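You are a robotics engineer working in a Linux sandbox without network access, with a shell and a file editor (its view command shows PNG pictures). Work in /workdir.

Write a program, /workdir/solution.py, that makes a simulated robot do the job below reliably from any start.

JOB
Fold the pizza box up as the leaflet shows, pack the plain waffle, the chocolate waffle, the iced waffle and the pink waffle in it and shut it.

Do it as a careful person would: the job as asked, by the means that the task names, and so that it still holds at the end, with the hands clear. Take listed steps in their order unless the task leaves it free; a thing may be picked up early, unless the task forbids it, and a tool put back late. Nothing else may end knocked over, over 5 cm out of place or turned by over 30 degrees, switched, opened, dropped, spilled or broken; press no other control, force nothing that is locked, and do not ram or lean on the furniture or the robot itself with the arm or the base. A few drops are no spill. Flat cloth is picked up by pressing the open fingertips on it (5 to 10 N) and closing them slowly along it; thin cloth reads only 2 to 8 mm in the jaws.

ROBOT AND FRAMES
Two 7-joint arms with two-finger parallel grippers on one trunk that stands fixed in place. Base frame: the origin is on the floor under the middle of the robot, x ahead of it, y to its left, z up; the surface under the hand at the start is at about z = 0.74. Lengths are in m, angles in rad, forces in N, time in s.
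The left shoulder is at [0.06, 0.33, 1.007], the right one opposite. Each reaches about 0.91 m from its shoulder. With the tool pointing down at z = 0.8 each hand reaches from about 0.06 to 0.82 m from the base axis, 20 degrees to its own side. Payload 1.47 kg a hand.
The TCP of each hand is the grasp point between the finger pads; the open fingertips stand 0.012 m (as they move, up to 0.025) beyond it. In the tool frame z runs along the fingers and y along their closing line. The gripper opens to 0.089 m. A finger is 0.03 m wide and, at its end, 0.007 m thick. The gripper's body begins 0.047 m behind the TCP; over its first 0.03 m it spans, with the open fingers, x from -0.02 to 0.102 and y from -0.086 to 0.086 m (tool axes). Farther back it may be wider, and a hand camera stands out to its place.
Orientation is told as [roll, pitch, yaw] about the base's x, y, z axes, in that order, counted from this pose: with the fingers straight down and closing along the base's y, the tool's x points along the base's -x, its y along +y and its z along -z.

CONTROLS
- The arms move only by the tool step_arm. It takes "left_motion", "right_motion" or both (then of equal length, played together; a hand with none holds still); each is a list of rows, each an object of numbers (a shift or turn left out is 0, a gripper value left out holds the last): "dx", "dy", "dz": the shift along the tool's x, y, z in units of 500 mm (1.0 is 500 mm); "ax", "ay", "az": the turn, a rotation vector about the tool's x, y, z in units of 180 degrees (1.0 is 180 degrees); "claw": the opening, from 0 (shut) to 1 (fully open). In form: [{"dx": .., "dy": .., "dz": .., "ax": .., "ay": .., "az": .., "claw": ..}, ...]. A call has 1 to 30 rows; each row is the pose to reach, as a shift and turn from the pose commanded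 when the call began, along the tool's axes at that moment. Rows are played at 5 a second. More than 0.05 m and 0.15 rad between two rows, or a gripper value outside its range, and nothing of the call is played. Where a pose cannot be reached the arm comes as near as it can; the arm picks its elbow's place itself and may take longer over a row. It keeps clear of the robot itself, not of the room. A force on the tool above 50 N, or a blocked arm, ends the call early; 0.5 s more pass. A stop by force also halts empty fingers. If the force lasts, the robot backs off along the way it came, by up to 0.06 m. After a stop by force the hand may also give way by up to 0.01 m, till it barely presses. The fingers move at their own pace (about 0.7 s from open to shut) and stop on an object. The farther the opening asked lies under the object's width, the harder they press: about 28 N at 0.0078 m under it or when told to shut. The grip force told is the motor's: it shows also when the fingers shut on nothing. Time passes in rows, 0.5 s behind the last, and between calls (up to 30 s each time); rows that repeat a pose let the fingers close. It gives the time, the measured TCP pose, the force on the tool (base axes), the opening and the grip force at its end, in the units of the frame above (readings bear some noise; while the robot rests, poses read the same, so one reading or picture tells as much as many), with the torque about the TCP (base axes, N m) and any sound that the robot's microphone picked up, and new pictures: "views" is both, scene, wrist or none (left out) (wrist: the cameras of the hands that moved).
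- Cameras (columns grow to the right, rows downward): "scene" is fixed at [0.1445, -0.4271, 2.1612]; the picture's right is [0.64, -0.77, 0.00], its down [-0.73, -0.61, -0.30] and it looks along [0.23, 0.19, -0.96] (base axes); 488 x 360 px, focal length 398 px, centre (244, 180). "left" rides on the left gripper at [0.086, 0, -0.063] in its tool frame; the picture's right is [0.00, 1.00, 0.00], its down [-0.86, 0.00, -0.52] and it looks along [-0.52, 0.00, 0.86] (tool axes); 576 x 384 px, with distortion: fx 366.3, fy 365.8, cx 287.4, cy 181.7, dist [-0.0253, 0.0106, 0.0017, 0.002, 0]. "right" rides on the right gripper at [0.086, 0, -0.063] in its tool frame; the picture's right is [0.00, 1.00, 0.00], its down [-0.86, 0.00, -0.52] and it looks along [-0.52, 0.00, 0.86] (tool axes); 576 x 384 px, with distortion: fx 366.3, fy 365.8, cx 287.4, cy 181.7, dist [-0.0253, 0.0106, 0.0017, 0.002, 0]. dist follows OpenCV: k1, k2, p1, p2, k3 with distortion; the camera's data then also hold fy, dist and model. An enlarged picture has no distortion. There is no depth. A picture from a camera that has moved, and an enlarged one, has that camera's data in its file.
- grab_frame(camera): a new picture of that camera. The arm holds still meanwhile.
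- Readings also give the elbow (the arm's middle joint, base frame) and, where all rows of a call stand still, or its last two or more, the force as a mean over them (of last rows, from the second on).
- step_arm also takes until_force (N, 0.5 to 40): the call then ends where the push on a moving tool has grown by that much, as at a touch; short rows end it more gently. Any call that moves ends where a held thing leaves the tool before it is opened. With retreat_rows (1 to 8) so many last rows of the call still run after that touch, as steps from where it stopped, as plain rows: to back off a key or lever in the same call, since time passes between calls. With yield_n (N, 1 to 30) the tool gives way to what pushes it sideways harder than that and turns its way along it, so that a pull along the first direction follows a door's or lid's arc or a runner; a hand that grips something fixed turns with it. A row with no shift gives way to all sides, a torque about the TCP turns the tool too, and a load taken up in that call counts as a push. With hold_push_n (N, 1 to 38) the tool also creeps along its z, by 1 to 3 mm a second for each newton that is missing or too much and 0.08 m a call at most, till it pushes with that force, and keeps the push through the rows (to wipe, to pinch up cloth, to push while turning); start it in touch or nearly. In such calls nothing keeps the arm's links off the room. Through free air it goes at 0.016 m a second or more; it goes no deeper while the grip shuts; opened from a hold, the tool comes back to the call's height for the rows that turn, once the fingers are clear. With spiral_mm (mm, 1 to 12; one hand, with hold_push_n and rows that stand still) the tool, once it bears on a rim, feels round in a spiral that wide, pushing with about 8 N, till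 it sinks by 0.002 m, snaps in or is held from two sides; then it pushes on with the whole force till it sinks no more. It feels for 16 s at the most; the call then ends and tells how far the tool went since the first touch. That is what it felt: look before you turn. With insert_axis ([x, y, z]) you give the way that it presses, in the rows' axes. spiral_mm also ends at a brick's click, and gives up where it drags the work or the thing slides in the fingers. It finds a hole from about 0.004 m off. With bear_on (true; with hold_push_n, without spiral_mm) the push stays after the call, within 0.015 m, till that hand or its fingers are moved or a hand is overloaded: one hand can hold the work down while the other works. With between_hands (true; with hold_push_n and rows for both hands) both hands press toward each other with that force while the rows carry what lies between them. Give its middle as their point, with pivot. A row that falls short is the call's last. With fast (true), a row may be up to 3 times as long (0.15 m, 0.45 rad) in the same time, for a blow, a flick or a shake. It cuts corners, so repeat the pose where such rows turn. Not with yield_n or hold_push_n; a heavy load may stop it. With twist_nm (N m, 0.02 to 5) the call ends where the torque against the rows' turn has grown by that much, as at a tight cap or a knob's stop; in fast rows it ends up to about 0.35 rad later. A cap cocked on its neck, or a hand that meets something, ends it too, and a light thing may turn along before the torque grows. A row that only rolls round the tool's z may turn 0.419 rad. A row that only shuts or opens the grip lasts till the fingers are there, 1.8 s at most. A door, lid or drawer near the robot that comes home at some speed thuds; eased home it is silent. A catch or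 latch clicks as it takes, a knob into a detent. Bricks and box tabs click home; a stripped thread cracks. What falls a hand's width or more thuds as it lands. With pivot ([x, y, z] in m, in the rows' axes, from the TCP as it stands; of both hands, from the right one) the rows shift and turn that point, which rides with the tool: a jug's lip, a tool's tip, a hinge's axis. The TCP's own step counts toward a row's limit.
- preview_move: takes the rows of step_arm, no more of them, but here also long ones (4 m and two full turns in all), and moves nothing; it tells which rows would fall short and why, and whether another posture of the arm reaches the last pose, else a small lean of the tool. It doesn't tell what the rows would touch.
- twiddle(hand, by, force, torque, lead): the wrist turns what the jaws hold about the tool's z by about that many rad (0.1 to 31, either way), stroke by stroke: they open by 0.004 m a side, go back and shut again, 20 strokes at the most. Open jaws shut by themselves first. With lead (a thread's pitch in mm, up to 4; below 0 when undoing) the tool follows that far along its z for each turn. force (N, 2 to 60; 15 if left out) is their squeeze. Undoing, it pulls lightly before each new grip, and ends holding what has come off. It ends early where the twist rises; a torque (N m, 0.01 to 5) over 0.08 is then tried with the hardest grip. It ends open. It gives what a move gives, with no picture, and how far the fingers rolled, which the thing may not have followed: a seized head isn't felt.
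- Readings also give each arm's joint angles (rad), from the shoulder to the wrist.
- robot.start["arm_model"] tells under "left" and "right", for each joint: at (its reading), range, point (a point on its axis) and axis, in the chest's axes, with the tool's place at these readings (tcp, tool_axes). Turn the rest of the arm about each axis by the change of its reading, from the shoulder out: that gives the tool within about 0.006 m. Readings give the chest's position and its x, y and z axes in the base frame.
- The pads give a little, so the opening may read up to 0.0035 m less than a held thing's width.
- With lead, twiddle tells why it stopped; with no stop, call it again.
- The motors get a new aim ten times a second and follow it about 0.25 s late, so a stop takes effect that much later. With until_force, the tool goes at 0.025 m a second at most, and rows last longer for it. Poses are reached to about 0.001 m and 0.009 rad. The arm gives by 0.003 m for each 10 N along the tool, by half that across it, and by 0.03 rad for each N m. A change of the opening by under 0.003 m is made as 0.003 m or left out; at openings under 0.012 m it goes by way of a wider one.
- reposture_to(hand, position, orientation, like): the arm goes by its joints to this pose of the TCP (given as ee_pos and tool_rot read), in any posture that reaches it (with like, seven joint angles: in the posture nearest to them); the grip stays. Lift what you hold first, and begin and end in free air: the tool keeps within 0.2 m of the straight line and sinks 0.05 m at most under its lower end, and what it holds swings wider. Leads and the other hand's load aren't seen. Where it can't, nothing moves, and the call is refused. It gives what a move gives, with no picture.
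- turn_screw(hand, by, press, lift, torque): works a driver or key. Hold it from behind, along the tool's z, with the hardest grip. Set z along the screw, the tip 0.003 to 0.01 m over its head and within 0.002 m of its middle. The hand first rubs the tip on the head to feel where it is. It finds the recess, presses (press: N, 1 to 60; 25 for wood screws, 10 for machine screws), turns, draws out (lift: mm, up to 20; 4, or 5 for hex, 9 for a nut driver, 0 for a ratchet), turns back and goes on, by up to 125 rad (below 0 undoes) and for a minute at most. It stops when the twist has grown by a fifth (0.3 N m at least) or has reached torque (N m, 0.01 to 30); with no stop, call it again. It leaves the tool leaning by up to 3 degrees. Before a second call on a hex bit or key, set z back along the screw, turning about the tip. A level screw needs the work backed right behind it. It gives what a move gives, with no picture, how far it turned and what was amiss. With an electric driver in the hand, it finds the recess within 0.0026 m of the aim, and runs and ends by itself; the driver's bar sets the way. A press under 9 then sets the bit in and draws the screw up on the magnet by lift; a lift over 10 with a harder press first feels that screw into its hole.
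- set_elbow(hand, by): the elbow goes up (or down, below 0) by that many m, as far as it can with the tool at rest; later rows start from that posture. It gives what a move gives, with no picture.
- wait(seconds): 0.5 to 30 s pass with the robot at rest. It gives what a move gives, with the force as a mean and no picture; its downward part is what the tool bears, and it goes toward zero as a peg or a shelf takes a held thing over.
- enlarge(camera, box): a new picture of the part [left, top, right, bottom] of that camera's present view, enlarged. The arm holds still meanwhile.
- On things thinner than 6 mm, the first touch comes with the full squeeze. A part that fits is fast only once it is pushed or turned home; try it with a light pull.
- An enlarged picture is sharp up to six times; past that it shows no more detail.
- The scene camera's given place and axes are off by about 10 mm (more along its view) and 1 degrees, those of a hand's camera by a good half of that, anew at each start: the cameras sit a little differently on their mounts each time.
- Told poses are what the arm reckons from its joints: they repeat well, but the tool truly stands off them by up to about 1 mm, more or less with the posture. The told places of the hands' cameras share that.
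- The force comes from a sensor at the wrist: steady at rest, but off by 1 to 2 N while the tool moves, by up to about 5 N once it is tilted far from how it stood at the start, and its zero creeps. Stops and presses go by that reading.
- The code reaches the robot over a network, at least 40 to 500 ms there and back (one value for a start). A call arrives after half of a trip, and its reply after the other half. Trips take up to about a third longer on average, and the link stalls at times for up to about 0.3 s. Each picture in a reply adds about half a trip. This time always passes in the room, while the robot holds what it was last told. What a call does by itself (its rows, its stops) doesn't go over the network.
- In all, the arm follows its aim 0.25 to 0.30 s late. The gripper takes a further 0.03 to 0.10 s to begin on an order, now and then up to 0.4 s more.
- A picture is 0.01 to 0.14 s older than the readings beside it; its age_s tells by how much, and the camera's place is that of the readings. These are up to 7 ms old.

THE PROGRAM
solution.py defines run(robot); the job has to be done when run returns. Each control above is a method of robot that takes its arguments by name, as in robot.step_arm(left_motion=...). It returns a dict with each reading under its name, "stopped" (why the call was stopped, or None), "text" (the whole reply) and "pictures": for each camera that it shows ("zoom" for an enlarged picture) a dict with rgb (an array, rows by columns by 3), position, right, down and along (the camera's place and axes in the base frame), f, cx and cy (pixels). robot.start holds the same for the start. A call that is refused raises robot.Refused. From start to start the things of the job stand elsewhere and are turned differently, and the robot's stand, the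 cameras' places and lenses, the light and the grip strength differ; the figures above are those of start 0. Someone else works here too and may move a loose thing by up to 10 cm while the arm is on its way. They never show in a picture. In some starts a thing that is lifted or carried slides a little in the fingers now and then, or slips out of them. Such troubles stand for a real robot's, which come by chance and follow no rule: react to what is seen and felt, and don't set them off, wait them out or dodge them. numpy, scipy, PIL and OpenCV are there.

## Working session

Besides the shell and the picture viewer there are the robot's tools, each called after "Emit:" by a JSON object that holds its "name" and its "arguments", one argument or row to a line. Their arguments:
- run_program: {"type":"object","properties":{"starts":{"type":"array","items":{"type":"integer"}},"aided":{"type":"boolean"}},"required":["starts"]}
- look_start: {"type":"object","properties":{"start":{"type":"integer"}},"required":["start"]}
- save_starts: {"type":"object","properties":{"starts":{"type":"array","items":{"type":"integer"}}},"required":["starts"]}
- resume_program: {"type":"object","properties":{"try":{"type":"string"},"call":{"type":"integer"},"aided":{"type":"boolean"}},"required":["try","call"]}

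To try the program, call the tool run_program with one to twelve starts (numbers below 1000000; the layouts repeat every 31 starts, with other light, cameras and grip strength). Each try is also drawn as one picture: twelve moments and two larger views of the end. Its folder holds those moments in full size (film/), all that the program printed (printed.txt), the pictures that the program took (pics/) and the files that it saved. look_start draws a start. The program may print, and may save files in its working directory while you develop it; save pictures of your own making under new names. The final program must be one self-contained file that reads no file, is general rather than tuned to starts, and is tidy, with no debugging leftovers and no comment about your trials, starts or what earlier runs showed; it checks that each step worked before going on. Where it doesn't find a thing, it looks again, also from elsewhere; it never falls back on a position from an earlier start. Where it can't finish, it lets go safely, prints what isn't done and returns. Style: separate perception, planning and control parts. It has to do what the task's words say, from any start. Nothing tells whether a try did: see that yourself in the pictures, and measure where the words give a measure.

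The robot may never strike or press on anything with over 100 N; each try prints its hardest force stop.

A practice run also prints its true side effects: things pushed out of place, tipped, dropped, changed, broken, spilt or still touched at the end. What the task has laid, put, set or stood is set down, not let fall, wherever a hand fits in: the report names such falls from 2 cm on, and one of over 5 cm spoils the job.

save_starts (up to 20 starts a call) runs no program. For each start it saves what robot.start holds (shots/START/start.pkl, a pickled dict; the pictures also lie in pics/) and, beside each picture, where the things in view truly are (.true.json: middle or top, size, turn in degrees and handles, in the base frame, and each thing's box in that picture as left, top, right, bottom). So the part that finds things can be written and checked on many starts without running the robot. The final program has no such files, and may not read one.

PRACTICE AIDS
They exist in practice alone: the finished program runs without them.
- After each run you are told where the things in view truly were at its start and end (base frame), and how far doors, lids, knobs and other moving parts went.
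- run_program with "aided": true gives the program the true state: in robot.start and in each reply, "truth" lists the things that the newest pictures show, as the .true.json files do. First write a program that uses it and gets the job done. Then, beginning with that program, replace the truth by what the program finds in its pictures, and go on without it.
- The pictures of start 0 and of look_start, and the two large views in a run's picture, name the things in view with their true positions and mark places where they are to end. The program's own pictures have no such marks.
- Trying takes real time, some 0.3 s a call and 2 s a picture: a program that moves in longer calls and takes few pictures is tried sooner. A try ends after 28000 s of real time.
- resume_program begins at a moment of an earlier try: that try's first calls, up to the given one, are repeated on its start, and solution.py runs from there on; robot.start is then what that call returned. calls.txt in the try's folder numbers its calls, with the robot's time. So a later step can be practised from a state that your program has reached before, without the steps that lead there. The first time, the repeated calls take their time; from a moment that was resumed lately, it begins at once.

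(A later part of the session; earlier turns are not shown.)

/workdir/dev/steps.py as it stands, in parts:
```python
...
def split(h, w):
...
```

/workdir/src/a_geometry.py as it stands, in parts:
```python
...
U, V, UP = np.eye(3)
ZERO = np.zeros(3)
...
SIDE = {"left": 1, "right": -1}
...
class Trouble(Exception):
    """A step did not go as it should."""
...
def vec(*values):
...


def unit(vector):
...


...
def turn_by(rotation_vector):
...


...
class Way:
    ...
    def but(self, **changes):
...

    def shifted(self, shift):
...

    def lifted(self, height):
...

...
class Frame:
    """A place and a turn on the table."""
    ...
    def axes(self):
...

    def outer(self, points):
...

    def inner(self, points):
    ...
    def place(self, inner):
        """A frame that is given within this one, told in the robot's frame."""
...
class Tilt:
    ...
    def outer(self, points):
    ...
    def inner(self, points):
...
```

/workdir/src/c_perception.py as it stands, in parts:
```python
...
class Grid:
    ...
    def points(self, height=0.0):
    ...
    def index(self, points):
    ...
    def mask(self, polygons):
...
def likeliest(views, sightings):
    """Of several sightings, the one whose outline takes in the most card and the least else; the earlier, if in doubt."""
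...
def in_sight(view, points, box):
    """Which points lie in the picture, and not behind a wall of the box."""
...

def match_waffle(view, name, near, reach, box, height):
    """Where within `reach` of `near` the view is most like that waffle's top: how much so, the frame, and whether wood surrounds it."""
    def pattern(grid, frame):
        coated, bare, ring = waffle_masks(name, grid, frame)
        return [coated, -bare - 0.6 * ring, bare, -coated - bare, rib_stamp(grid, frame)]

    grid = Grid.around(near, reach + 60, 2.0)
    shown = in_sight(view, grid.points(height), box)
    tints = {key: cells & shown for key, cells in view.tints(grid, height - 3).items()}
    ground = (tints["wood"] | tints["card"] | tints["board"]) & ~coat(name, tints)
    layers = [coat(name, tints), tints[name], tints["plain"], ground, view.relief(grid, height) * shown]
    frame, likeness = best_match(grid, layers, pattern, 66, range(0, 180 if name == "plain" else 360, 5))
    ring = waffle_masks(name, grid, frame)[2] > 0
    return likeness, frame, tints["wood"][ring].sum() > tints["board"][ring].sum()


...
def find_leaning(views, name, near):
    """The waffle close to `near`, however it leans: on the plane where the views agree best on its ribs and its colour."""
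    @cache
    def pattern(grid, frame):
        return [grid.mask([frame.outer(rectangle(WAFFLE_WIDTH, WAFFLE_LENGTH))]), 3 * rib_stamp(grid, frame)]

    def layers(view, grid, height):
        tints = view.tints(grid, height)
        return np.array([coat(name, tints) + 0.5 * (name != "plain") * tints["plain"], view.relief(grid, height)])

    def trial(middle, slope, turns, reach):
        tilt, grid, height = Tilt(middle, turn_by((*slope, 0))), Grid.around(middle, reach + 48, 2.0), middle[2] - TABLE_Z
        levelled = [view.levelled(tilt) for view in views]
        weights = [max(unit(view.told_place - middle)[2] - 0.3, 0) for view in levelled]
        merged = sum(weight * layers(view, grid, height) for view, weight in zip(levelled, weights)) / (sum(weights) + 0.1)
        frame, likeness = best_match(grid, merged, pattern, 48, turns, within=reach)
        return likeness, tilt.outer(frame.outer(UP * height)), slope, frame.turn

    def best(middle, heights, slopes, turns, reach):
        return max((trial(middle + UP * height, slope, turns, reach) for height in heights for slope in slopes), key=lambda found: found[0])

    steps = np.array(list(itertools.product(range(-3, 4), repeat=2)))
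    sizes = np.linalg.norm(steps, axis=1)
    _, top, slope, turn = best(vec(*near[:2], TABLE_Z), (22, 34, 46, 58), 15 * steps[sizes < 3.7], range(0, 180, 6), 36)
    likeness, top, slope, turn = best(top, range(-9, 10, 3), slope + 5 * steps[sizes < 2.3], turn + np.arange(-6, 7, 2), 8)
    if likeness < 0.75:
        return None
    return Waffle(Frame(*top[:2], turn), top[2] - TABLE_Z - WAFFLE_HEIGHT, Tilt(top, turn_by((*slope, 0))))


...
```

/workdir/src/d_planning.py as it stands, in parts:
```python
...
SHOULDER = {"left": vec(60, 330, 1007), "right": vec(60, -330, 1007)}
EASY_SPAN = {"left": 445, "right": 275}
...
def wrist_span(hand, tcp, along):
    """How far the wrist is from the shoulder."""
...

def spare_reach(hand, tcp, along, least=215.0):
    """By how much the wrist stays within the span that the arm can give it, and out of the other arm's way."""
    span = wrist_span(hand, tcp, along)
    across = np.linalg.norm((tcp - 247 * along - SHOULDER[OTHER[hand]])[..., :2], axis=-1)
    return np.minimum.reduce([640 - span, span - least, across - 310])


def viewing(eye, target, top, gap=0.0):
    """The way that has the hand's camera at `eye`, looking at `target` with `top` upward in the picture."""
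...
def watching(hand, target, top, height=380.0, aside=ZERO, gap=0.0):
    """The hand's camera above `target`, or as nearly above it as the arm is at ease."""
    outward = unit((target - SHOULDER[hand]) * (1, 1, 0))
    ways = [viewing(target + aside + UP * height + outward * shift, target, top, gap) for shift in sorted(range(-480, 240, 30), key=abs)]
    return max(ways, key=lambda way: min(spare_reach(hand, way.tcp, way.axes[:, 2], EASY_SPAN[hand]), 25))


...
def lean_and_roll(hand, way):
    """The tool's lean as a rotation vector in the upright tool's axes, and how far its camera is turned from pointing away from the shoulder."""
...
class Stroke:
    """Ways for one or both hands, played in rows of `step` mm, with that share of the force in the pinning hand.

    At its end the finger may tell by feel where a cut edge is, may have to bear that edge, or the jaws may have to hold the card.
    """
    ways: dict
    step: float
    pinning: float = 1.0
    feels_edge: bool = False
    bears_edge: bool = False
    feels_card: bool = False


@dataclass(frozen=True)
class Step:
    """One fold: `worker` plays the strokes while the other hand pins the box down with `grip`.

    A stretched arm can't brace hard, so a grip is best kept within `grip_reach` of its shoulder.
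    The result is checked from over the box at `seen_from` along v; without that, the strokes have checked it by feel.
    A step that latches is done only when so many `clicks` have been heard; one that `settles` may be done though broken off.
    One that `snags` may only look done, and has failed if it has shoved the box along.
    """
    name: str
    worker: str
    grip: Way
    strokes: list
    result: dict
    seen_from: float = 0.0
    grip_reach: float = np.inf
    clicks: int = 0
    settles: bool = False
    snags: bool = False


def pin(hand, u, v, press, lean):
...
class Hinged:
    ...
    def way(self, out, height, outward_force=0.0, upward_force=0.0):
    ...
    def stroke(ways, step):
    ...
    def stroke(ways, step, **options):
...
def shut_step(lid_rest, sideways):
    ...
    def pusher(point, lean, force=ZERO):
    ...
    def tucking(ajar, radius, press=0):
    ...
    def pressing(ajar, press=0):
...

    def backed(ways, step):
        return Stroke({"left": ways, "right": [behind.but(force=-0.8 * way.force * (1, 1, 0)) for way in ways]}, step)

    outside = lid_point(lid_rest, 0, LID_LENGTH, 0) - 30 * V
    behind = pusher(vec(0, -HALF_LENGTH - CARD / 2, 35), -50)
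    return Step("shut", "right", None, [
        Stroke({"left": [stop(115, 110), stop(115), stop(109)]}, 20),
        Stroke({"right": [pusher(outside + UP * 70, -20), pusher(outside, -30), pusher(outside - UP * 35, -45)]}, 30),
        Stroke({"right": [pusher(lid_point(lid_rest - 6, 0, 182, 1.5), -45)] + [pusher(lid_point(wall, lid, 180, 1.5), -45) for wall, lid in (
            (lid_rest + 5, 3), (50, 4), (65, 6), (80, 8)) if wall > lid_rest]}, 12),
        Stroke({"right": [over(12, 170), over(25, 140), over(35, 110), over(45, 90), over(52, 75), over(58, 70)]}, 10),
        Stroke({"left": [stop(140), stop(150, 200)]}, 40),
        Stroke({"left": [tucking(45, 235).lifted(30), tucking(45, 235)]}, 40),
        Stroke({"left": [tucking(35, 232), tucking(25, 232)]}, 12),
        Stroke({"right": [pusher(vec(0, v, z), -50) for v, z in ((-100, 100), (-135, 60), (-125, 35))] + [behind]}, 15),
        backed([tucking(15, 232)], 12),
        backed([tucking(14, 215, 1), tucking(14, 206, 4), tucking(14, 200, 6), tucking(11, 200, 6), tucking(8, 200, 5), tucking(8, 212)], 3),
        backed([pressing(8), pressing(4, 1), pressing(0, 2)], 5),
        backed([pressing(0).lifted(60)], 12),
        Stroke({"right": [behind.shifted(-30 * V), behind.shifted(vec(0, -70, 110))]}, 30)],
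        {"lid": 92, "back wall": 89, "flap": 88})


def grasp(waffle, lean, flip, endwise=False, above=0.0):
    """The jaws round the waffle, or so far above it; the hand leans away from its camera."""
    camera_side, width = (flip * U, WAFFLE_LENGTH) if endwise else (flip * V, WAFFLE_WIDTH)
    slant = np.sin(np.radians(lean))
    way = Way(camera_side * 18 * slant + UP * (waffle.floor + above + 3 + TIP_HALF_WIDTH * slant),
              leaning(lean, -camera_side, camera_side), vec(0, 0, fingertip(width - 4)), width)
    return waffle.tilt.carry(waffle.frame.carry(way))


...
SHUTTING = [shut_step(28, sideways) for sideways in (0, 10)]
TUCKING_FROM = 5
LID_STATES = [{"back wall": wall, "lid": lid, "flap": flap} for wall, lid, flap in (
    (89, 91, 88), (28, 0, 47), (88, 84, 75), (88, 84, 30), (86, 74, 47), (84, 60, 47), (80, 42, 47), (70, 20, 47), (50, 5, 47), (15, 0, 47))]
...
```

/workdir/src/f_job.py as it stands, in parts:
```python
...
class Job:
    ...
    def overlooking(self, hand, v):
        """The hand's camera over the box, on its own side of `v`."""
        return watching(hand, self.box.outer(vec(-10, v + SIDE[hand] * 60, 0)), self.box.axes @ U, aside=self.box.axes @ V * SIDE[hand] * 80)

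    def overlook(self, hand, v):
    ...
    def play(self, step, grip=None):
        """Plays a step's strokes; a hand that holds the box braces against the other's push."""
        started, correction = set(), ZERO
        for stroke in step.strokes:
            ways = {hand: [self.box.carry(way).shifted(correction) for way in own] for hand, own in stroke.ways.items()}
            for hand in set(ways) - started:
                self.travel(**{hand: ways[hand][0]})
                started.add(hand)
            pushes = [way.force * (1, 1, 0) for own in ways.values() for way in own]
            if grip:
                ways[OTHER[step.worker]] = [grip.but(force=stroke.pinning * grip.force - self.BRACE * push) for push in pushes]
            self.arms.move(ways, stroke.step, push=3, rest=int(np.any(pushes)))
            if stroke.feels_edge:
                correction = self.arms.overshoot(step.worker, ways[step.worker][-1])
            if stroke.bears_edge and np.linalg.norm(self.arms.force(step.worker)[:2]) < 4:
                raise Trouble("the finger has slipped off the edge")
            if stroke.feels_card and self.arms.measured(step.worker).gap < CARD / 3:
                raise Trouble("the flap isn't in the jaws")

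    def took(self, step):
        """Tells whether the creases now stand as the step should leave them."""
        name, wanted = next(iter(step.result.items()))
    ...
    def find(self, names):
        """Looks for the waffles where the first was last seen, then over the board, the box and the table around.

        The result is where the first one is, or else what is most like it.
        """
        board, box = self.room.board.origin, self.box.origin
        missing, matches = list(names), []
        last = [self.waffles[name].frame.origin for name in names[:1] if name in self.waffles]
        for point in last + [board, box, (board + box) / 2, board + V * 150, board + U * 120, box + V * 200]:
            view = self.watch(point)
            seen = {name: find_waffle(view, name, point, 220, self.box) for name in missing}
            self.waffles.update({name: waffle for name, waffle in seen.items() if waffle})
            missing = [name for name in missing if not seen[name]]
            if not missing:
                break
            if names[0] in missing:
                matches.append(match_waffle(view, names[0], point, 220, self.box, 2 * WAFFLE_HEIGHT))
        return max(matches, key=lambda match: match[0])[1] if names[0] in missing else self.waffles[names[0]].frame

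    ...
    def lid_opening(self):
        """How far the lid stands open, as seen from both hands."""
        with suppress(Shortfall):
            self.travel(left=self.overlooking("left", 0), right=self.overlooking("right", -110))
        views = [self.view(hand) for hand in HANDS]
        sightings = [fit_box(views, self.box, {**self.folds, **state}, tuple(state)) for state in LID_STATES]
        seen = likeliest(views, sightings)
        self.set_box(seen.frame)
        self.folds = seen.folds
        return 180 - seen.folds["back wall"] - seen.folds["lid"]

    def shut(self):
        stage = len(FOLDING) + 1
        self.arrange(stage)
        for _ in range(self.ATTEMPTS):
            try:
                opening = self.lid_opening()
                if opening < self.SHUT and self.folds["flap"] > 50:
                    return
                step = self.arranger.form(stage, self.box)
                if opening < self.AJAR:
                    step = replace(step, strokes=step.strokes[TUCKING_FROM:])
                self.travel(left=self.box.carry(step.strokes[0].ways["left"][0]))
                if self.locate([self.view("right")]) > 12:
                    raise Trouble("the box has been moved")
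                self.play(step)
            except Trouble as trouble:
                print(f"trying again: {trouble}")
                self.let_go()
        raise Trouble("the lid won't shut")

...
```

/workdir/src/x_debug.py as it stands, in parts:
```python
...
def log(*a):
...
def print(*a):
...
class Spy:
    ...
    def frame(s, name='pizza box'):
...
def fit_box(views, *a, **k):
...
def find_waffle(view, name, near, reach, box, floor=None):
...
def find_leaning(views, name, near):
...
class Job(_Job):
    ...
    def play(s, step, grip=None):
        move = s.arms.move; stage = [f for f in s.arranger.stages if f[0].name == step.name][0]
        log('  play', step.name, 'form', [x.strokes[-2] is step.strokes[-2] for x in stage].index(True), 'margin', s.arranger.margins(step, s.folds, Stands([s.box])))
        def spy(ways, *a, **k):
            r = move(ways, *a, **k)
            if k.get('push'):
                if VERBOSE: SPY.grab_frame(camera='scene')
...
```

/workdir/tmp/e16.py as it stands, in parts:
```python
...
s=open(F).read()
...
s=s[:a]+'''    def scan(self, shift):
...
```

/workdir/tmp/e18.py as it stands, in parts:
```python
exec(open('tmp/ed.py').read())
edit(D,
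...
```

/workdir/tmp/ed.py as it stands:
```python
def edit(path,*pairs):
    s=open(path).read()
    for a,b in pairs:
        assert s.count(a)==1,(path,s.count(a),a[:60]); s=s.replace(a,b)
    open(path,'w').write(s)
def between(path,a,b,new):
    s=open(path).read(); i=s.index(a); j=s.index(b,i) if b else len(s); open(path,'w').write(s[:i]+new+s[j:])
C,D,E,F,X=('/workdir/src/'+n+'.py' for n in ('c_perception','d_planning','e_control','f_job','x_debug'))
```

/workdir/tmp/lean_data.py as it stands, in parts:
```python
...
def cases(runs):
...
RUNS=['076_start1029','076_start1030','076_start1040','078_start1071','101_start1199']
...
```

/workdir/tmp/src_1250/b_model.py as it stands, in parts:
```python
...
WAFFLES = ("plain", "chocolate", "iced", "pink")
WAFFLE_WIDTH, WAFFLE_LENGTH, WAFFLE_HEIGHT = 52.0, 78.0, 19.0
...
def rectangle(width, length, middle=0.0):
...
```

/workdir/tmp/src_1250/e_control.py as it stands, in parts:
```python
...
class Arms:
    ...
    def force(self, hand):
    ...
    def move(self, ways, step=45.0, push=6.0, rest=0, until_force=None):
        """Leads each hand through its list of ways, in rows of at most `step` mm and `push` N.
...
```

```bash
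cd /workdir; cp -r src tmp/src_1445; python3 - <<'E'
exec(open('tmp/ed.py').read())
edit(D,
('''    At its end the finger may tell by feel where a cut edge is, may have to bear that edge, or the jaws may have to hold the card.
    """''','''    At its end the finger may tell by feel where a cut edge is, may have to bear that edge, the jaws may have to hold the card,
    or the left hand may have to have come down freely.
    """'''),
('''    feels_card: bool = False
''','''    feels_card: bool = False
    runs_free: bool = False
'''),
('''    One that `snags` may only look done, and has failed if it has shoved the box along.
''','''    One that `snags` may only look done, and has failed if it has shoved the box along.
    The `mending` strokes finish a step that was left nearly done.
'''),
('''    snags: bool = False
''','''    snags: bool = False
    mending: list = None
'''),
('''    def backed(ways, step):
        return Stroke({"left": ways, "right": [behind.but(force=-0.8 * way.force * (1, 1, 0)) for way in ways]}, step)
''','''    def backed(ways, step, **options):
        return Stroke({"left": ways, "right": [behind.but(force=-0.8 * way.force * (1, 1, 0)) for way in ways]}, step, **options)

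    def tucking_in(ajar):
        """Bears the lid down to `ajar` and pushes the flap in, then leads it over the front wall and down behind it."""
        return [Stroke({"left": [tucking(45, 235).lifted(30), tucking(45, 235)]}, 40),
                Stroke({"left": [tucking(35, 232), tucking(25, 232)]}, 12),
                Stroke({"right": [pusher(vec(0, v, z), -50) for v, z in ((-100, 100), (-135, 60), (-125, 35))] + [behind]}, 15),
                backed([tucking(ajar + 1, 232)], 12),
                backed([tucking(ajar, 215, 1), tucking(ajar, 206, 4), tucking(ajar, 200, 6), tucking(16, 197, 7),
                        tucking(11, 197, 7), tucking(8, 199, 5), tucking(8, 212)], 3, runs_free=True),
                backed([pressing(8), pressing(4, 1), pressing(0, 2)], 5),
                backed([pressing(0).lifted(60)], 12),
                Stroke({"right": [behind.shifted(-30 * V), behind.shifted(vec(0, -70, 110))]}, 30)]
'''),
('TUCKING_FROM = 5\n',''))
between(D,'''        Stroke({"left": [tucking(45, 235).lifted(30), tucking(45, 235)]}, 40),
        Stroke({"left": [tucking(35, 232), tucking(25, 232)]}, 12),
        Stroke({"right": [pusher(vec(0, v, z), -50) for v, z in ((-100, 100), (-135, 60), (-125, 35))] + [behind]}, 15),
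        backed([tucking(15''','\n\ndef grasp','''        *tucking_in(17)],
        {"lid": 92, "back wall": 89, "flap": 88}, mending=tucking_in(11))
''')
edit(F,
('''            self.arms.move(ways, stroke.step, push=3, rest=int(np.any(pushes)))
''','''            idle = self.arms.force("left")
            self.arms.move(ways, stroke.step, push=3, rest=int(np.any(pushes)))
'''),
('''                raise Trouble("the flap isn't in the jaws")
''','''                raise Trouble("the flap isn't in the jaws")
            if stroke.runs_free and (self.arms.force("left") - idle)[2] > 4:
                raise Trouble("the flap has caught on the front wall")
'''),
('replace(step, strokes=step.strokes[TUCKING_FROM:])','replace(step, strokes=step.mending)'),
('''        sightings = [fit_box(views, self.box, {**self.folds, **state}, tuple(state)) for state in LID_STATES]
        seen = likeliest(views, sightings)
''','''        sightings = []
        for shifts in ((0,), (-18, 18)):
            sightings += [fit_box(views, self.box.place(Frame(0, shift, 0)), {**self.folds, **state}, tuple(state))
                          for shift in shifts for state in LID_STATES]
            seen = likeliest(views, sightings)
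            if seen.agreement > 0.4:
                break
'''))
edit(X,("[x.strokes[-2] is step.strokes[-2] for x in stage].index(True)","[any(s[-2] is step.strokes[-2] for s in (x.strokes, x.mending or x.strokes)) for x in stage].index(True)"))
E
./b.sh; sed -n '/^def shut_step/,/^def grasp/p' src/d_planning.py | tail -20; cat tmp/p1.py; grep -n "leant" runs/101_start1181/log.txt | cut -c1-260; sed -n '/== 3 /,/== 4 /p' runs/101_start1181/log.txt | cut -c1-250
```

```text
                backed([tucking(ajar, 215, 1), tucking(ajar, 206, 4), tucking(ajar, 200, 6), tucking(16, 197, 7),
                        tucking(11, 197, 7), tucking(8, 199, 5), tucking(8, 212)], 3, runs_free=True),
                backed([pressing(8), pressing(4, 1), pressing(0, 2)], 5),
                backed([pressing(0).lifted(60)], 12),
                Stroke({"right": [behind.shifted(-30 * V), behind.shifted(vec(0, -70, 110))]}, 30)]

    outside = lid_point(lid_rest, 0, LID_LENGTH, 0) - 30 * V
    behind = pusher(vec(0, -HALF_LENGTH - CARD / 2, 35), -50)
    return Step("shut", "right", None, [
        Stroke({"left": [stop(115, 110), stop(115), stop(109)]}, 20),
        Stroke({"right": [pusher(outside + UP * 70, -20), pusher(outside, -30), pusher(outside - UP * 35, -45)]}, 30),
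        Stroke({"right": [pusher(lid_point(lid_rest - 6, 0, 182, 1.5), -45)] + [pusher(lid_point(wall, lid, 180, 1.5), -45) for wall, lid in (
            (lid_rest + 5, 3), (50, 4), (65, 6), (80, 8)) if wall > lid_rest]}, 12),
        Stroke({"right": [over(12, 170), over(25, 140), over(35, 110), over(45, 90), over(52, 75), over(58, 70)]}, 10),
        Stroke({"left": [stop(140), stop(150, 200)]}, 40),
        *tucking_in(17)],
        {"lid": 92, "back wall": 89, "flap": 88}, mending=tucking_in(11))


def grasp(waffle, lean, flip, endwise=False, above=0.0):
exec(open('tmp/lib.py').read())
import os,re
def pics_of(run):
    P=sorted(glob.glob(f'{run}/pics/*.png'),key=lambda p:int(os.path.basename(p).split('_')[0])); P=[p[:-4] for p in P if not os.path.basename(p).startswith('000')]
    N=[int(l.split()[0]) for l in open(run+'/calls.txt') if 'grab_frame' in l]
    return dict(zip(N[::-1],P[::-1]))
if __name__=='__main__':
    P=pics_of('runs/'+sys.argv[1]); ims=[]
    for n in sys.argv[2:]:
        im=cv2.resize(cv2.imread(P[int(n)]+'.png'),(720,480)); cv2.putText(im,n,(5,25),0,0.8,(0,255,255),2); ims.append(im)
    if len(ims)%2: ims.append(ims[0]*0)
    cv2.imwrite('tmp/a.png',np.vstack([np.hstack(ims[i:i+2]) for i in range(0,len(ims),2)]))
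54:   #146 note: the left wrist leant on something, up to 10 N
== 3 call 116 t=287 fB=-40 nB=-39
  slide [ 555.6 -260.7   14.4] [ 505. -240.   35.] pinch near
   #119 jump
  #129 fit right [ 505.2 -239.5   34.7] agr 0.81 err [-1.   0.  -0.3]
   #130 note: left hand out of reach, approached as far as the arm can: row 20 (row 20: the arm would meet the other arm; short by 0.006 m and 0.0 rad)
   #131 note: left hand out of reach, approached as far as the arm can: row 3 (row 3: the arm would meet the other arm; short by 0.006 m and 0.0 rad)
   #133 note: left hand out of reach, approached as far as the arm can: row 20 (row 20: the arm would meet the other arm; short by 0.008 m and 0.0 rad)
   #134 note: left hand out of reach, approached as far as the arm can: row 3 (row 3: the arm would meet the other arm; short by 0.006 m and 0.0 rad)
  #135 fit left [ 505.3 -240.4   34.7] agr 0.73 err [-1.4 -0.8 -0.3]
   #137 note: stopped in row 5 (left hand): the arm was blocked (arm near the other arm); the commanded pose is now the measured one
!! trying again: a move was stopped in row 5 (left hand): the arm was blocked (arm near the other arm); the commanded pose is now the measured one
  #142 fit right [ 505.5 -239.4   34.7] agr 0.79 err [-0.6 -0.  -0.3]
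   #143 note: left hand out of reach, approached as far as the arm can: row 20 (row 20: the arm would meet the other arm; short by 0.012 m and 0.0 rad)
   #144 note: left hand out of reach, approached as far as the arm can: row 3 (row 3: the arm would meet the other arm; short by 0.012 m and 0.0 rad)
   #146 note: left hand out of reach, approached as far as the arm can: row 20 (row 20: the arm would meet the other arm; short by 0.012 m and 0.0 rad)
   #146 note: the left wrist leant on something, up to 10 N
   #147 note: left hand out of reach, approached as far as the arm can: row 3 (row 3: the arm would meet the other arm; short by 0.012 m and 0.0 rad)
  #148 fit left [ 505.4 -240.4   34.6] agr 0.71 err [-1.3 -0.9 -0.4]
  #152 press right 22 -> 24.2 dz 0.0 [ 0.  -1.1 23.4]
  #153 fit left [ 505.5 -240.5   34.6] agr 0.70 err [-1.3 -1.  -0.4]
  play far front ear form 0 margin [13.]
   #163 note: left hand out of reach, approached as far as the arm can: row 10 (row 10: the arm is stretched; short by 0.02 m and 0.0 rad)
   #164 note: left hand out of reach, approached as far as the arm can: row 4 (row 4: the arm is stretched; short by 0.019 m and 0.0 rad)
  #165 fit left [ 505.2 -240.2   34.7] agr 0.62 err [-0.8  0.3 -0.3]
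  took far front ear True | fB=-40 nB=-39
== 4 call 165 t=416 fB=-40 nB=-39
```

```bash
cd /workdir; cat tmp/lib.py | head -30; cat > tmp/oa2.py <<'E'
exec(open('tmp/lib.py').read())
import re
rows=[]
for f in sorted(sum((glob.glob(f'runs/{b}_start*/log.txt') for b in ('085','086','096','101')),[])):
    T=re.split(r'== (\d+) call',open(f).read())
    for st,t in zip(T[1::2],T[2::2]):
        if st not in '2 3 4'.split(): continue
        m=re.findall(r'fit left \[([^\]]*)\]',t)
        if not m: continue
        box=Frame(*map(float,m[0].split()))
        w=watching('left',box.outer(vec(-10,-10,0)),box.axes@U,aside=box.axes@V*80)
        fl=w.tcp-247*w.axes[:,2]
        rows.append((np.linalg.norm((fl-SHOULDER['right'])[:2]),wrist_span('left',w.tcp,w.axes[:,2]),f[5:18],st,box,'other arm' in t))
rows.sort(key=lambda r:r[0])
for r in rows[:45]: print(round(r[0]),round(r[1]),r[2],r[3],np.round([r[4].x,r[4].y,r[4].turn]),r[5])
print([round(r[0]) for r in rows[45:] if r[5]], len(rows))
pickle.dump([(r[4].x,r[4].y,r[4].turn) for r in rows],open('tmp/boxes.pkl','wb'))
E
python3 tmp/oa2.py
```

```text
import pickle,glob,json,time,sys
for f in sorted(glob.glob('/workdir/src/[a-f]_*.py')): exec(compile(open(f).read(),f,'exec'))
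np.set_printoptions(precision=2,suppress=True,linewidth=200)
def draw(view,s,scale=2,search=3):
    im=cv2.resize(view.rgb[:,:,::-1].astype('u1'),None,fx=scale,fy=scale,interpolation=cv2.INTER_CUBIC)
    for p in faces(s.folds): cv2.polylines(im,[np.round(((view.project(s.frame.outer(p))+.5)*scale-.5)*16).astype('i4')],True,(255,120,0),1,cv2.LINE_AA,4)
    r=Rim(view,s.frame,s.folds,search)
    for t in r.targets: cv2.circle(im,tuple(np.round((t+.5)*scale-.5).astype(int)),1,(0,255,0),-1)
    return im
def load_view(path,mounts):
    p=json.load(open(path+'.json')); p['rgb']=cv2.imread(path+'.png')[:,:,::-1]; return View(path.split('_')[-1],p,Calibration(mounts[path.split('_')[-1]]))
250 397 096_start1148 4 [ 450. -300.   21.] False
250 397 096_start1148 3 [ 450. -300.   21.] False
251 696 085_start1112 4 [ 448. -281.   21.] False
251 695 085_start1112 3 [ 449. -281.   21.] True
251 694 096_start1174 4 [ 449. -280.   21.] False
251 694 085_start1086 4 [ 449. -281.   21.] False
251 694 096_start1174 3 [ 449. -280.   21.] False
251 694 085_start1086 3 [ 449. -281.   21.] True
268 663 086_start1122 4 [ 505. -262.   35.] True
268 663 086_start1122 3 [ 505. -261.   35.] True
270 645 086_start1119 3 [ 504. -241.   35.] True
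270 645 086_start1119 4 [ 505. -241.   35.] False
271 645 101_start1181 3 [ 505. -240.   35.] True
271 644 101_start1181 4 [ 506. -240.   35.] False
273 654 085_start1111 4 [ 488. -241.   28.] False
274 654 085_start1111 3 [ 488. -241.   28.] True
275 655 101_start1204 4 [ 490. -241.   28.] True
275 657 096_start1173 4 [ 490. -243.   28.] True
275 655 101_start1204 3 [ 490. -240.   28.] True
275 657 096_start1173 3 [ 490. -242.   28.] True
283 663 101_start1184 3 [ 521. -279.   28.] True
289 633 101_start1184 4 [ 520. -220.   35.] True
304 448 085_start1102 4 [ 400. -178.   -7.] False
305 449 096_start1164 2 [ 402. -180.   -7.] False
305 449 096_start1164 4 [ 402. -180.   -7.] False
305 449 096_start1164 3 [ 402. -180.   -7.] False
305 447 085_start1102 2 [ 401. -178.   -7.] False
306 447 085_start1102 3 [ 401. -179.   -7.] False
310 605 086_start1119 2 [ 554. -282.   16.] False
312 645 101_start1197 4 [ 520. -240.   21.] False
312 645 101_start1197 3 [ 520. -240.   21.] False
312 654 101_start1196 4 [ 520. -201.   35.] False
313 653 101_start1196 3 [ 520. -201.   35.] False
313 654 085_start1103 3 [ 520. -202.   35.] False
313 654 085_start1103 4 [ 521. -201.   35.] False
317 640 096_start1147 4 [ 495. -220.   14.] True
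319 640 096_start1147 3 [ 496. -220.   14.] True
323 606 086_start1130 4 [ 515. -216.   14.] False
323 605 086_start1130 2 [ 514. -216.   14.] False
323 605 086_start1130 3 [ 514. -216.   14.] False
325 618 085_start1105 4 [ 464. -180.    7.] False
326 618 085_start1105 3 [ 464. -180.    7.] False
326 611 085_start1104 4 [ 519. -220.   14.] False
328 610 085_start1104 3 [ 520. -220.   14.] False
330 584 085_start1086 2 [ 496. -237.   -0.] False
[] 144
```

```bash
cd /workdir; python3 - <<'E'
exec(open('tmp/ed.py').read())
edit(D,
('''def spare_reach(hand, tcp, along, least=215.0):
    """By how much the wrist stays within the span that the arm can give it, and out of the other arm's way."""''',
'''def spare_reach(hand, tcp, along, least=215.0, berth=310.0):
    """By how much the wrist stays within the span that the arm can give it, and `berth` from the other arm's shoulder."""'''),
('across - 310])','across - berth])'),
('''    """The hand's camera above `target`, or as nearly above it as the arm is at ease."""
    outward = unit((target - SHOULDER[hand]) * (1, 1, 0))
    ways = [viewing(target + aside + UP * height + outward * shift, target, top, gap) for shift in sorted(range(-480, 240, 30), key=abs)]
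    return max(ways, key=lambda way: min(spare_reach(hand, way.tcp, way.axes[:, 2], EASY_SPAN[hand]), 25))
''','''    """The hand's camera above `target`, or as nearly above it as the arm is at ease; it rolls away from the other arm if need be."""
    outward = unit((target - SHOULDER[hand]) * (1, 1, 0))
    ways = [viewing(target + aside + UP * height + outward * shift, target, turn_by(-UP * SIDE[hand] * roll) @ top, gap)
            for roll in (0, 25, 50, 75) for shift in sorted(range(-480, 240, 30), key=abs)]
    return max(ways, key=lambda way: min(spare_reach(hand, way.tcp, way.axes[:, 2], EASY_SPAN[hand], 355), 25))
'''))
E
cat > tmp/oa3.py <<'E'
exec(open('tmp/lib.py').read())
def old(hand, target, top, height=380.0, aside=ZERO, gap=0.0):
    outward = unit((target - SHOULDER[hand]) * (1, 1, 0))
    ways = [viewing(target + aside + UP * height + outward * shift, target, top, gap) for shift in sorted(range(-480, 240, 30), key=abs)]
    return max(ways, key=lambda way: min(spare_reach(hand, way.tcp, way.axes[:, 2], EASY_SPAN[hand]), 25))
for b in pickle.load(open('tmp/boxes.pkl','rb'))[::4]:
    box=Frame(*b); out=[]
    for v in (-70,):
      for f in (old,watching):
        t=box.outer(vec(-10,v+60,0)); w=f('left',t,box.axes@U,aside=box.axes@V*80); fl=w.tcp-247*w.axes[:,2]
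        out+=['|',round(np.linalg.norm((fl-SHOULDER['right'])[:2])),round(wrist_span('left',w.tcp,w.axes[:,2])),np.round(box.inner(w.point)[:2]),np.round(w.tcp),round(np.degrees(np.arccos(-w.axes[2,2]))),round(lean_and_roll('left',w)[1])]
    print(np.round(b),*out)
E
python3 tmp/oa3.py
```

```text
[ 450. -300.   21.] | 250 397 [-41. 247.] [ 311. -149. 1036.] 47 94 | 351 449 [-10.  70.] [ 399. -225. 1016.] 43 6
[ 449. -280.   21.] | 251 694 [  7. -18.] [ 418. -309. 1024.] 29 81 | 365 630 [ 18. -77.] [ 457. -300. 1031.] 20 4
[ 505. -262.   35.] | 268 663 [-9. 40.] [ 448. -268. 1023.] 32 94 | 368 608 [ -7. -50.] [ 490. -272. 1026.] 25 14
[ 505. -240.   35.] | 271 645 [-9. 40.] [ 449. -247. 1023.] 32 93 | 379 592 [ -5. -50.] [ 492. -250. 1026.] 25 13
[ 490. -241.   28.] | 275 655 [-2. 11.] [ 448. -257. 1023.] 30 85 | 383 499 [-2. 11.] [ 456. -208. 1020.] 34 7
[ 521. -279.   28.] | 283 663 [-6. 40.] [ 466. -278. 1023.] 31 87 | 383 471 [-10.  70.] [ 461. -211. 1016.] 43 8
[ 402. -180.   -7.] | 305 449 [ 9. 47.] [ 370. -143. 1025.] 29 52 | 424 508 [ 66. -23.] [ 425. -170. 1030.] 24 -1
[ 554. -282.   16.] | 310 605 [-10.  70.] [ 492. -248. 1024.] 33 72 | 392 503 [-10.  70.] [ 497. -215. 1017.] 41 20
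[ 520. -201.   35.] | 313 653 [-5. 10.] [ 478. -223. 1022.] 30 89 | 405 489 [-5. 10.] [ 480. -174. 1020.] 34 11
[ 496. -220.   14.] | 319 640 [ 26. -13.] [ 476. -238. 1026.] 26 67 | 394 499 [14. 15.] [ 469. -186. 1022.] 32 17
[ 464. -180.    7.] | 325 618 [ 50. -34.] [ 461. -209. 1029.] 22 60 | 423 492 [35. -8.] [ 458. -157. 1025.] 28 9
[ 496. -237.   -0.] | 330 584 [26. 22.] [ 472. -223. 1026.] 26 54 | 382 575 [44. -2.] [ 489. -224. 1027.] 25 28
[ 554. -260.    7.] | 337 566 [-10.  70.] [ 498. -216. 1024.] 33 62 | 384 549 [ 6. 45.] [ 514. -216. 1022.] 33 35
[ 557. -259.    7.] | 339 568 [-10.  70.] [ 500. -216. 1024.] 33 62 | 385 551 [ 6. 45.] [ 516. -216. 1022.] 33 35
[ 520. -161.   21.] | 340 579 [12. 14.] [ 484. -166. 1024.] 28 71 | 384 595 [ 33. -42.] [ 512. -182. 1028.] 23 44
[ 504. -280.   -7.] | 340 612 [30. 25.] [ 485. -260. 1027.] 26 48 | 380 492 [-10.  70.] [ 465. -208. 1020.] 37 24
[ 520. -161.   21.] | 340 579 [12. 14.] [ 485. -166. 1024.] 28 71 | 385 595 [ 34. -42.] [ 512. -182. 1028.] 23 44
[ 520. -161.   20.] | 341 578 [12. 14.] [ 485. -165. 1024.] 28 71 | 386 594 [ 34. -42.] [ 513. -181. 1028.] 23 44
[ 506. -158.   14.] | 341 554 [17. 17.] [ 473. -156. 1025.] 27 65 | 384 533 [ 31. -10.] [ 488. -155. 1026.] 26 38
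[ 520. -160.   20.] | 342 578 [12. 14.] [ 485. -165. 1024.] 28 71 | 387 594 [ 34. -42.] [ 513. -181. 1028.] 23 44
[ 437. -161.   -7.] | 342 487 [31. 26.] [ 420. -141. 1027.] 26 47 | 403 486 [52.  5.] [ 439. -143. 1028.] 24 20
[ 528. -240.    0.] | 342 525 [-10.  70.] [ 477. -190. 1024.] 33 55 | 395 477 [-10.  70.] [ 481. -173. 1020.] 37 29
[ 541. -202.    6.] | 355 512 [-10.  70.] [ 484. -158. 1024.] 33 59 | 407 498 [ 7. 45.] [ 501. -157. 1022.] 33 32
[ 468. -139.    0.] | 360 495 [28. 24.] [ 446. -124. 1027.] 26 51 | 418 488 [47.  1.] [ 464. -124. 1028.] 25 24
[ 537. -181.    7.] | 363 495 [-10.  70.] [ 480. -137. 1024.] 33 58 | 392 612 [42. -4.] [ 526. -187. 1028.] 23 55
[ 519. -121.   14.] | 372 492 [ 5. 44.] [ 474. -100. 1024.] 30 62 | 388 570 [36. -7.] [ 505. -132. 1027.] 24 60
[ 520. -121.   13.] | 372 491 [ 5. 44.] [ 474. -100. 1024.] 30 62 | 389 570 [36. -7.] [ 506. -132. 1027.] 24 60
[ 546. -171.    5.] | 381 490 [-10.  70.] [ 491. -127. 1024.] 33 55 | 381 490 [-10.  70.] [ 491. -127. 1024.] 33 55
[ 468. -120.   -7.] | 397 472 [34. 30.] [ 452.  -98. 1027.] 25 42 | 397 472 [34. 30.] [ 452.  -98. 1027.] 25 42
[ 502. -112.    1.] | 407 493 [31. 26.] [ 482.  -95. 1027.] 26 47 | 407 493 [31. 26.] [ 482.  -95. 1027.] 26 47
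[ 504. -112.    0.] | 410 493 [31. 27.] [ 484.  -94. 1027.] 25 46 | 410 493 [31. 27.] [ 484.  -94. 1027.] 25 46
[474. -22.  14.] | 415 474 [41. -4.] [ 463.  -30. 1028.] 23 56 | 415 474 [41. -4.] [ 463.  -30. 1028.] 23 56
[470. -18.  14.] | 419 510 [ 58. -29.] [ 476.  -42. 1030.] 21 55 | 419 510 [ 58. -29.] [ 476.  -42. 1030.] 21 55
[501. -60.  -0.] | 452 497 [56.  9.] [ 500.  -56. 1030.] 21 42 | 452 497 [56.  9.] [ 500.  -56. 1030.] 21 42
[534. -19.   0.] | 513 493 [61. 14.] [ 537.  -11. 1031.] 21 37 | 513 493 [61. 14.] [ 537.  -11. 1031.] 21 37
[556. -21.   1.] | 530 509 [62. 16.] [ 559.  -11. 1031.] 21 36 | 530 509 [62. 16.] [ 559.  -11. 1031.] 21 36
```

```bash
cd /workdir; python3 - <<'E'
exec(open('tmp/ed.py').read())
edit(D,
('''def spare_reach(hand, tcp, along, least=215.0, berth=310.0):
    """By how much the wrist stays within the span that the arm can give it, and `berth` from the other arm's shoulder."""''','''def spare_reach(hand, tcp, along, least=215.0):
    """By how much the wrist stays within the span that the arm can give it, and out of the other arm's way."""'''),
('across - berth])','across - 310])'),
('aside=ZERO, gap=0.0):\n    """The hand\'s camera above `target`, or as nearly above it as the arm is at ease; it rolls away from the other arm if need be."""',
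 'aside=ZERO, gap=0.0, rolls=(0,)):\n    """The hand\'s camera above `target`, or as nearly above it as the arm is at ease, rolled toward its own side if need be."""'),
('for roll in (0, 25, 50, 75) for','for roll in rolls for'),
('EASY_SPAN[hand], 355), 25))','EASY_SPAN[hand]), 25))'))
edit(F,('''        return watching(hand, self.box.outer(vec(-10, v + SIDE[hand] * 60, 0)), self.box.axes @ U, aside=self.box.axes @ V * SIDE[hand] * 80)''',
'''        return watching(hand, self.box.outer(vec(-10, v + SIDE[hand] * 60, 0)), self.box.axes @ U,
                        aside=self.box.axes @ V * SIDE[hand] * 80, rolls=(0, 50, 75) if hand == "left" else (0,))'''))
E
sed -i "s/w=f('left',t,box.axes@U,aside=box.axes@V\*80)/w=f('left',t,box.axes@U,aside=box.axes@V*80,**({} if f is old else dict(rolls=(0,50,75))))/; s/\[::4\]/[:60:3]/" tmp/oa3.py; python3 tmp/oa3.py
```

```text
[ 450. -300.   21.] | 250 397 [-41. 247.] [ 311. -149. 1036.] 47 94 | 344 486 [-5. 40.] [ 410. -244. 1017.] 38 5
[ 449. -281.   21.] | 251 695 [  6. -18.] [ 418. -310. 1024.] 29 81 | 351 508 [ 1. 11.] [ 421. -243. 1020.] 34 5
[ 449. -280.   21.] | 251 694 [  7. -18.] [ 419. -309. 1024.] 29 81 | 353 507 [ 1. 11.] [ 421. -242. 1020.] 34 4
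[ 505. -261.   35.] | 268 663 [-9. 40.] [ 448. -267. 1023.] 32 94 | 353 489 [-9. 40.] [ 451. -218. 1017.] 38 15
[ 505. -240.   35.] | 271 645 [-9. 40.] [ 449. -247. 1023.] 32 93 | 366 473 [-9. 40.] [ 451. -197. 1017.] 38 14
[ 488. -241.   28.] | 274 654 [-1. 11.] [ 446. -257. 1023.] 30 85 | 383 499 [-1. 11.] [ 455. -208. 1020.] 34 7
[ 490. -240.   28.] | 275 655 [-1. 11.] [ 448. -257. 1023.] 30 85 | 383 499 [-1. 11.] [ 456. -207. 1020.] 34 7
[ 520. -220.   35.] | 289 633 [-8. 40.] [ 463. -226. 1023.] 32 91 | 336 576 [ -4. -20.] [ 485. -227. 1023.] 29 38
[ 402. -180.   -7.] | 305 449 [ 9. 47.] [ 370. -143. 1025.] 29 52 | 424 508 [ 66. -23.] [ 425. -170. 1030.] 24 -1
[ 401. -179.   -7.] | 306 447 [ 9. 47.] [ 368. -142. 1025.] 29 52 | 424 506 [ 66. -23.] [ 424. -169. 1030.] 24 -2
[ 520. -240.   21.] | 312 645 [ 8. 13.] [ 482. -247. 1024.] 29 75 | 369 493 [-1. 41.] [ 471. -196. 1019.] 37 25
[ 520. -202.   35.] | 313 654 [-4. 10.] [ 479. -224. 1022.] 30 88 | 337 484 [-7. 40.] [ 458. -174. 1019.] 37 38
[ 496. -220.   14.] | 319 640 [ 26. -13.] [ 476. -238. 1026.] 26 67 | 394 499 [14. 15.] [ 469. -186. 1022.] 32 17
[ 514. -216.   14.] | 323 605 [15. 15.] [ 481. -216. 1025.] 28 67 | 411 506 [15. 15.] [ 487. -182. 1022.] 32 16
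[ 519. -220.   14.] | 326 611 [15. 15.] [ 485. -219. 1025.] 28 67 | 410 473 [ 2. 43.] [ 478. -169. 1019.] 36 16
[ 555. -261.   14.] | 335 622 [ 2. 43.] [ 508. -243. 1024.] 30 68 | 411 487 [-10.  70.] [ 500. -192. 1017.] 41 17
[ 554. -260.    7.] | 337 566 [-10.  70.] [ 498. -216. 1024.] 33 62 | 337 566 [-10.  70.] [ 498. -216. 1024.] 33 62
[ 450. -301.  -28.] | 338 510 [-10.  70.] [ 428. -233. 1024.] 33 32 | 338 510 [-10.  70.] [ 428. -233. 1024.] 33 32
[ 505. -261.   -7.] | 339 558 [10. 48.] [ 474. -223. 1025.] 29 48 | 339 558 [10. 48.] [ 474. -223. 1025.] 29 48
[ 524. -141.   20.] | 340 489 [-10.  70.] [ 459. -113. 1024.] 33 72 | 340 489 [-10.  70.] [ 459. -113. 1024.] 33 72
```

```bash
cd /workdir; python3 tmp/lean_data.py; python3 tmp/lean2.py
```

```text
076_start1029 iced [ 566. -211.  775.] 40 [ 67.33 -38.67  35.  ] [(433, [48, -11, 147]), (440, [-41, 28, 296])]
076_start1030 pink [509. 277. 756.] 15 [  9.89 340.28  16.  ] [(389, [159, 56, 314]), (392, [80, -24, 145])]
076_start1040 pink [419.  -1. 775.] 39 [ 67.17 -38.03  35.  ] [(396, [62, 0, 128]), (403, [83, -106, 297]), (405, [267, 141, 297]), (407, [59, -90, 296]), (409, [176, 41, 297]), (411, [172, 81, 297])]
078_start1071 plain [483. -97. 774.] 37 [63.55 34.18 34.  ] [(504, [66, -9, 129]), (511, [22, -40, 296]), (517, [85, -24, 129]), (524, [42, -58, 296]), (541, [-30, -73, 297]), (545, [97, 0, 129]), (552, [55, -37, 297]), (665, [83, -7, 129])]
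101_start1199 plain [566. 141. 778.] 40 [ 66.94 136.53  38.  ] [(311, [113, 139, 292]), (313, [93, 172, 292]), (315, [23, -197, 292]), (317, [58, -28, 293]), (324, [152, 174, 293]), (326, [64, 22, 293]), (334, [74, -27, 293]), (441, [94, 20, 293]), (445, [38, -63, 122]), (652, [76, 53, 117]), (659, [90, -30, 291])]
101_start1199 plain [563. 144. 777.] 39 [ 70.11 139.6   37.  ] [(693, [108, -32, 294]), (695, [95, 169, 294]), (697, [22, -203, 293]), (699, [59, -31, 293]), (706, [154, 173, 294]), (710, [30, -69, 123]), (717, [94, -40, 294]), (723, [65, 19, 149]), (745, [93, 10, 293])]
076_start1029 iced 40 [-6.  2.] 12s score 1.09 (41, np.int64(76), array([ 1.61,  0.6 , -0.87]))
076_start1029 iced 40 [130.   0.] 12s score 0.26 None
076_start1030 pink 15 [8. 2.] 12s score 1.26 (16, np.int64(74), array([ 0.81,  0.57, -1.  ]))
076_start1030 pink 15 [130.   0.] 12s score 0.44 None
076_start1040 pink 39 [-102.   -6.] 17s score 0.80 (0, np.int64(90), array([-112. ,    0. ,  -22.5]))
076_start1040 pink 39 [130.   0.] 18s score 0.30 None
078_start1071 plain 37 [-4.  2.] 17s score 1.35 (35, np.int64(84), array([-0.34,  1.23, -2.58]))
078_start1071 plain 37 [130.   0.] 17s score 0.37 None
101_start1199 plain 40 [-2.  0.] 18s score 1.28 (40, np.int64(40), array([-1.24, -1.86, -0.49]))
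101_start1199 plain 40 [   0. -110.] 18s score 0.46 None
101_start1199 plain 39 [-2.  0.] 17s score 1.27 (40, np.int64(38), array([-1.24, -1.86,  0.51]))
101_start1199 plain 39 [   0. -110.] 16s score 0.58 None
```

View /workdir/tmp/a.png

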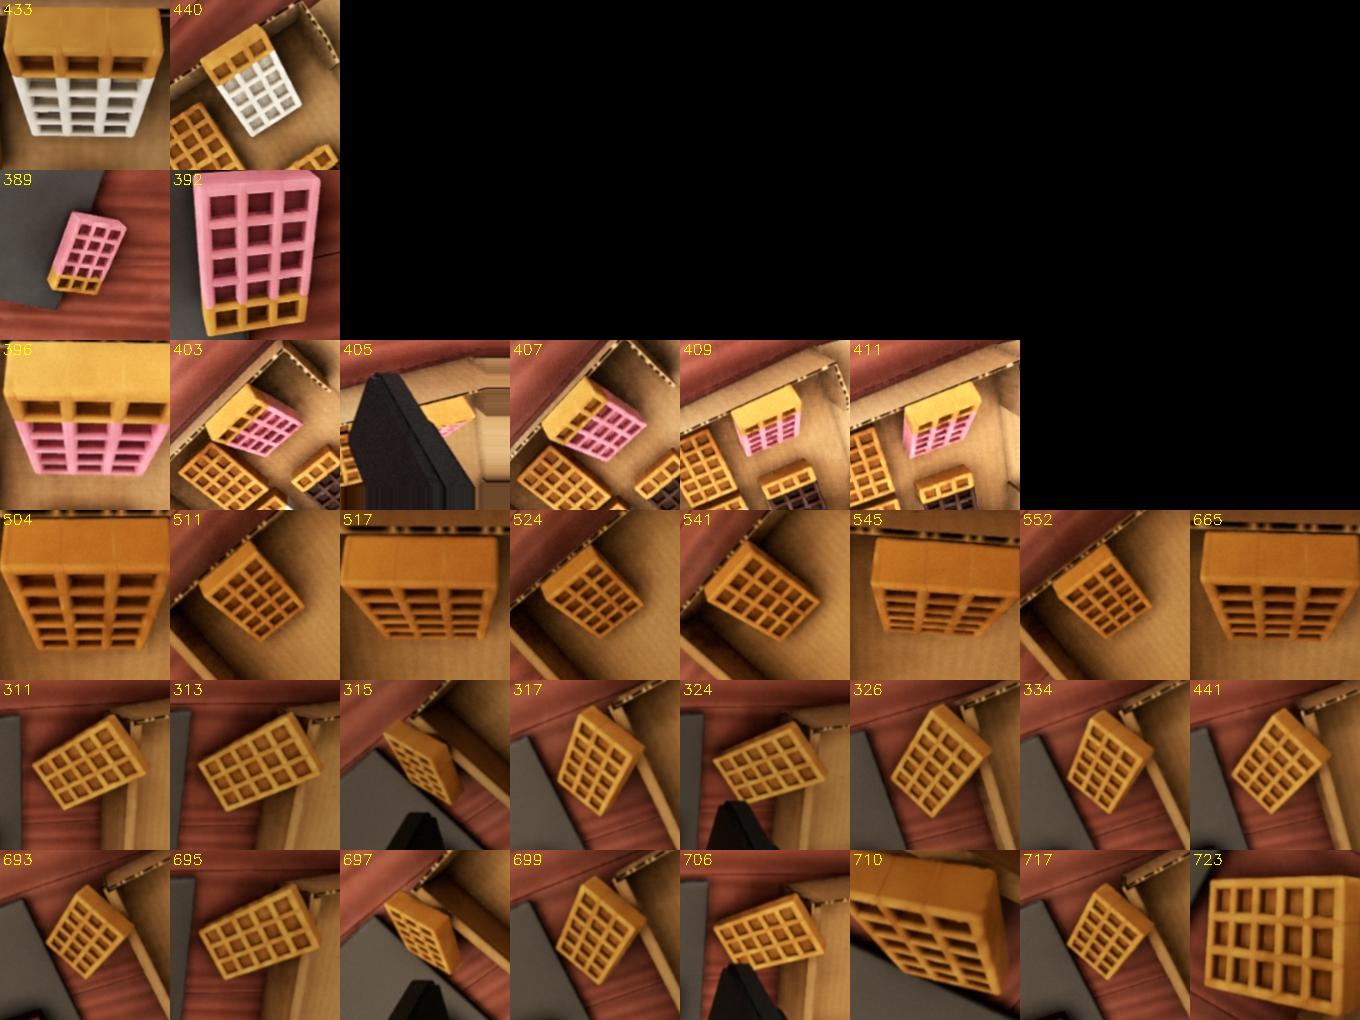

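```bash
cd /workdir; python3 - <<'E'
exec(open('tmp/ed.py').read())
edit(C,
('''def match_waffle(view, name, near, reach, box, height):
    """Where within `reach` of `near` the view is most like that waffle's top: how much so, the frame, and whether wood surrounds it."""''',
'''def match_waffle(view, name, near, reach, box, height, others=()):
    """Where within `reach` of `near` the view is most like that waffle's top, leaving out the frames of `others`.

    The result tells how much so, the frame, and whether wood surrounds it.
    """'''),
('''    shown = in_sight(view, grid.points(height), box)
    tints = {key''','''    taken = grid.mask([frame.outer(rectangle(WAFFLE_WIDTH, WAFFLE_LENGTH)) for frame in others])
    shown = in_sight(view, grid.points(height), box) & (taken == 0)
    tints = {key'''),
('if likeness < 0.75:','if likeness < 0.9:'))
edit(F,('''                matches.append(match_waffle(view, names[0], point, 220, self.box, 2 * WAFFLE_HEIGHT))''',
'''                others = [waffle.frame for name, waffle in self.waffles.items() if name not in missing]
                matches.append(match_waffle(view, names[0], point, 220, self.box, 2 * WAFFLE_HEIGHT, others))'''))
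E
cat > tmp/lean3.py <<'E'
exec(open("tmp/lean_data.py").read().rsplit("if __name__",1)[0])
_bm=best_match; top=[0]
def best_match(*a,**k):
    r=_bm(*a,**k); top[0]=max(top[0],r[1]); return r
for r,name,c,tilt,box,views in cases(RUNS):
    far=[v for v in views if v.told_place[2]-c[2]>200 and v.n!=405]; vs=far[:4] if len(far)>1 else views
    others={}
    for v in views:
        for n in WAFFLES:
            if n!=name and n not in others:
                w=find_waffle(v,n,c,220,box)
                if w: others[n]=w.frame
    ms=[match_waffle(v,name,c+vec(60,40,0),220,box,38,others.values()) for v in vs]
    print(r,name,list(others),[(round(m[0],2),round(np.linalg.norm((m[1].origin-c)[:2]))) for m in ms])
    m=max(ms,key=lambda m:m[0]); top[0]=0; w=find_leaning(vs,name,m[1].origin); print('   ',round(top[0],2),w and (round(w.tilt.angle),w.frame.turn,w.tilt.pivot-9.5*w.tilt.turn[:,2]-c))
E
python3 tmp/lean3.py
```

```text
076_start1029 iced ['plain', 'chocolate'] [(np.float32(0.3), 19), (np.float32(0.71), 6)]
    1.09 (41, np.int64(76), array([ 1.61,  0.6 , -0.87]))
076_start1030 pink [] [(np.float32(0.84), 8), (np.float32(0.72), 9)]
    1.26 (16, np.int64(74), array([ 0.81,  0.57, -1.  ]))
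076_start1040 pink ['plain', 'chocolate', 'iced'] [(np.float32(0.41), 17), (np.float32(0.44), 17), (np.float32(0.27), 13), (np.float32(0.24), 84)]
    0.84 None
078_start1071 plain [] [(np.float32(0.71), 3), (np.float32(0.71), 3), (np.float32(0.72), 4), (np.float32(0.69), 4)]
    1.35 (35, np.int64(84), array([-0.34,  1.23, -2.58]))
101_start1199 plain ['chocolate', 'iced', 'pink'] [(np.float32(0.73), 11), (np.float32(0.8), 2), (np.float32(0.48), 10), (np.float32(0.7), 2)]
    1.28 (40, np.int64(40), array([-1.24, -1.86, -0.49]))
101_start1199 plain ['chocolate', 'iced', 'pink'] [(np.float32(0.65), 3), (np.float32(0.8), 2), (np.float32(0.47), 4), (np.float32(0.7), 3)]
    1.27 (40, np.int64(38), array([-1.24, -1.86,  0.51]))
```

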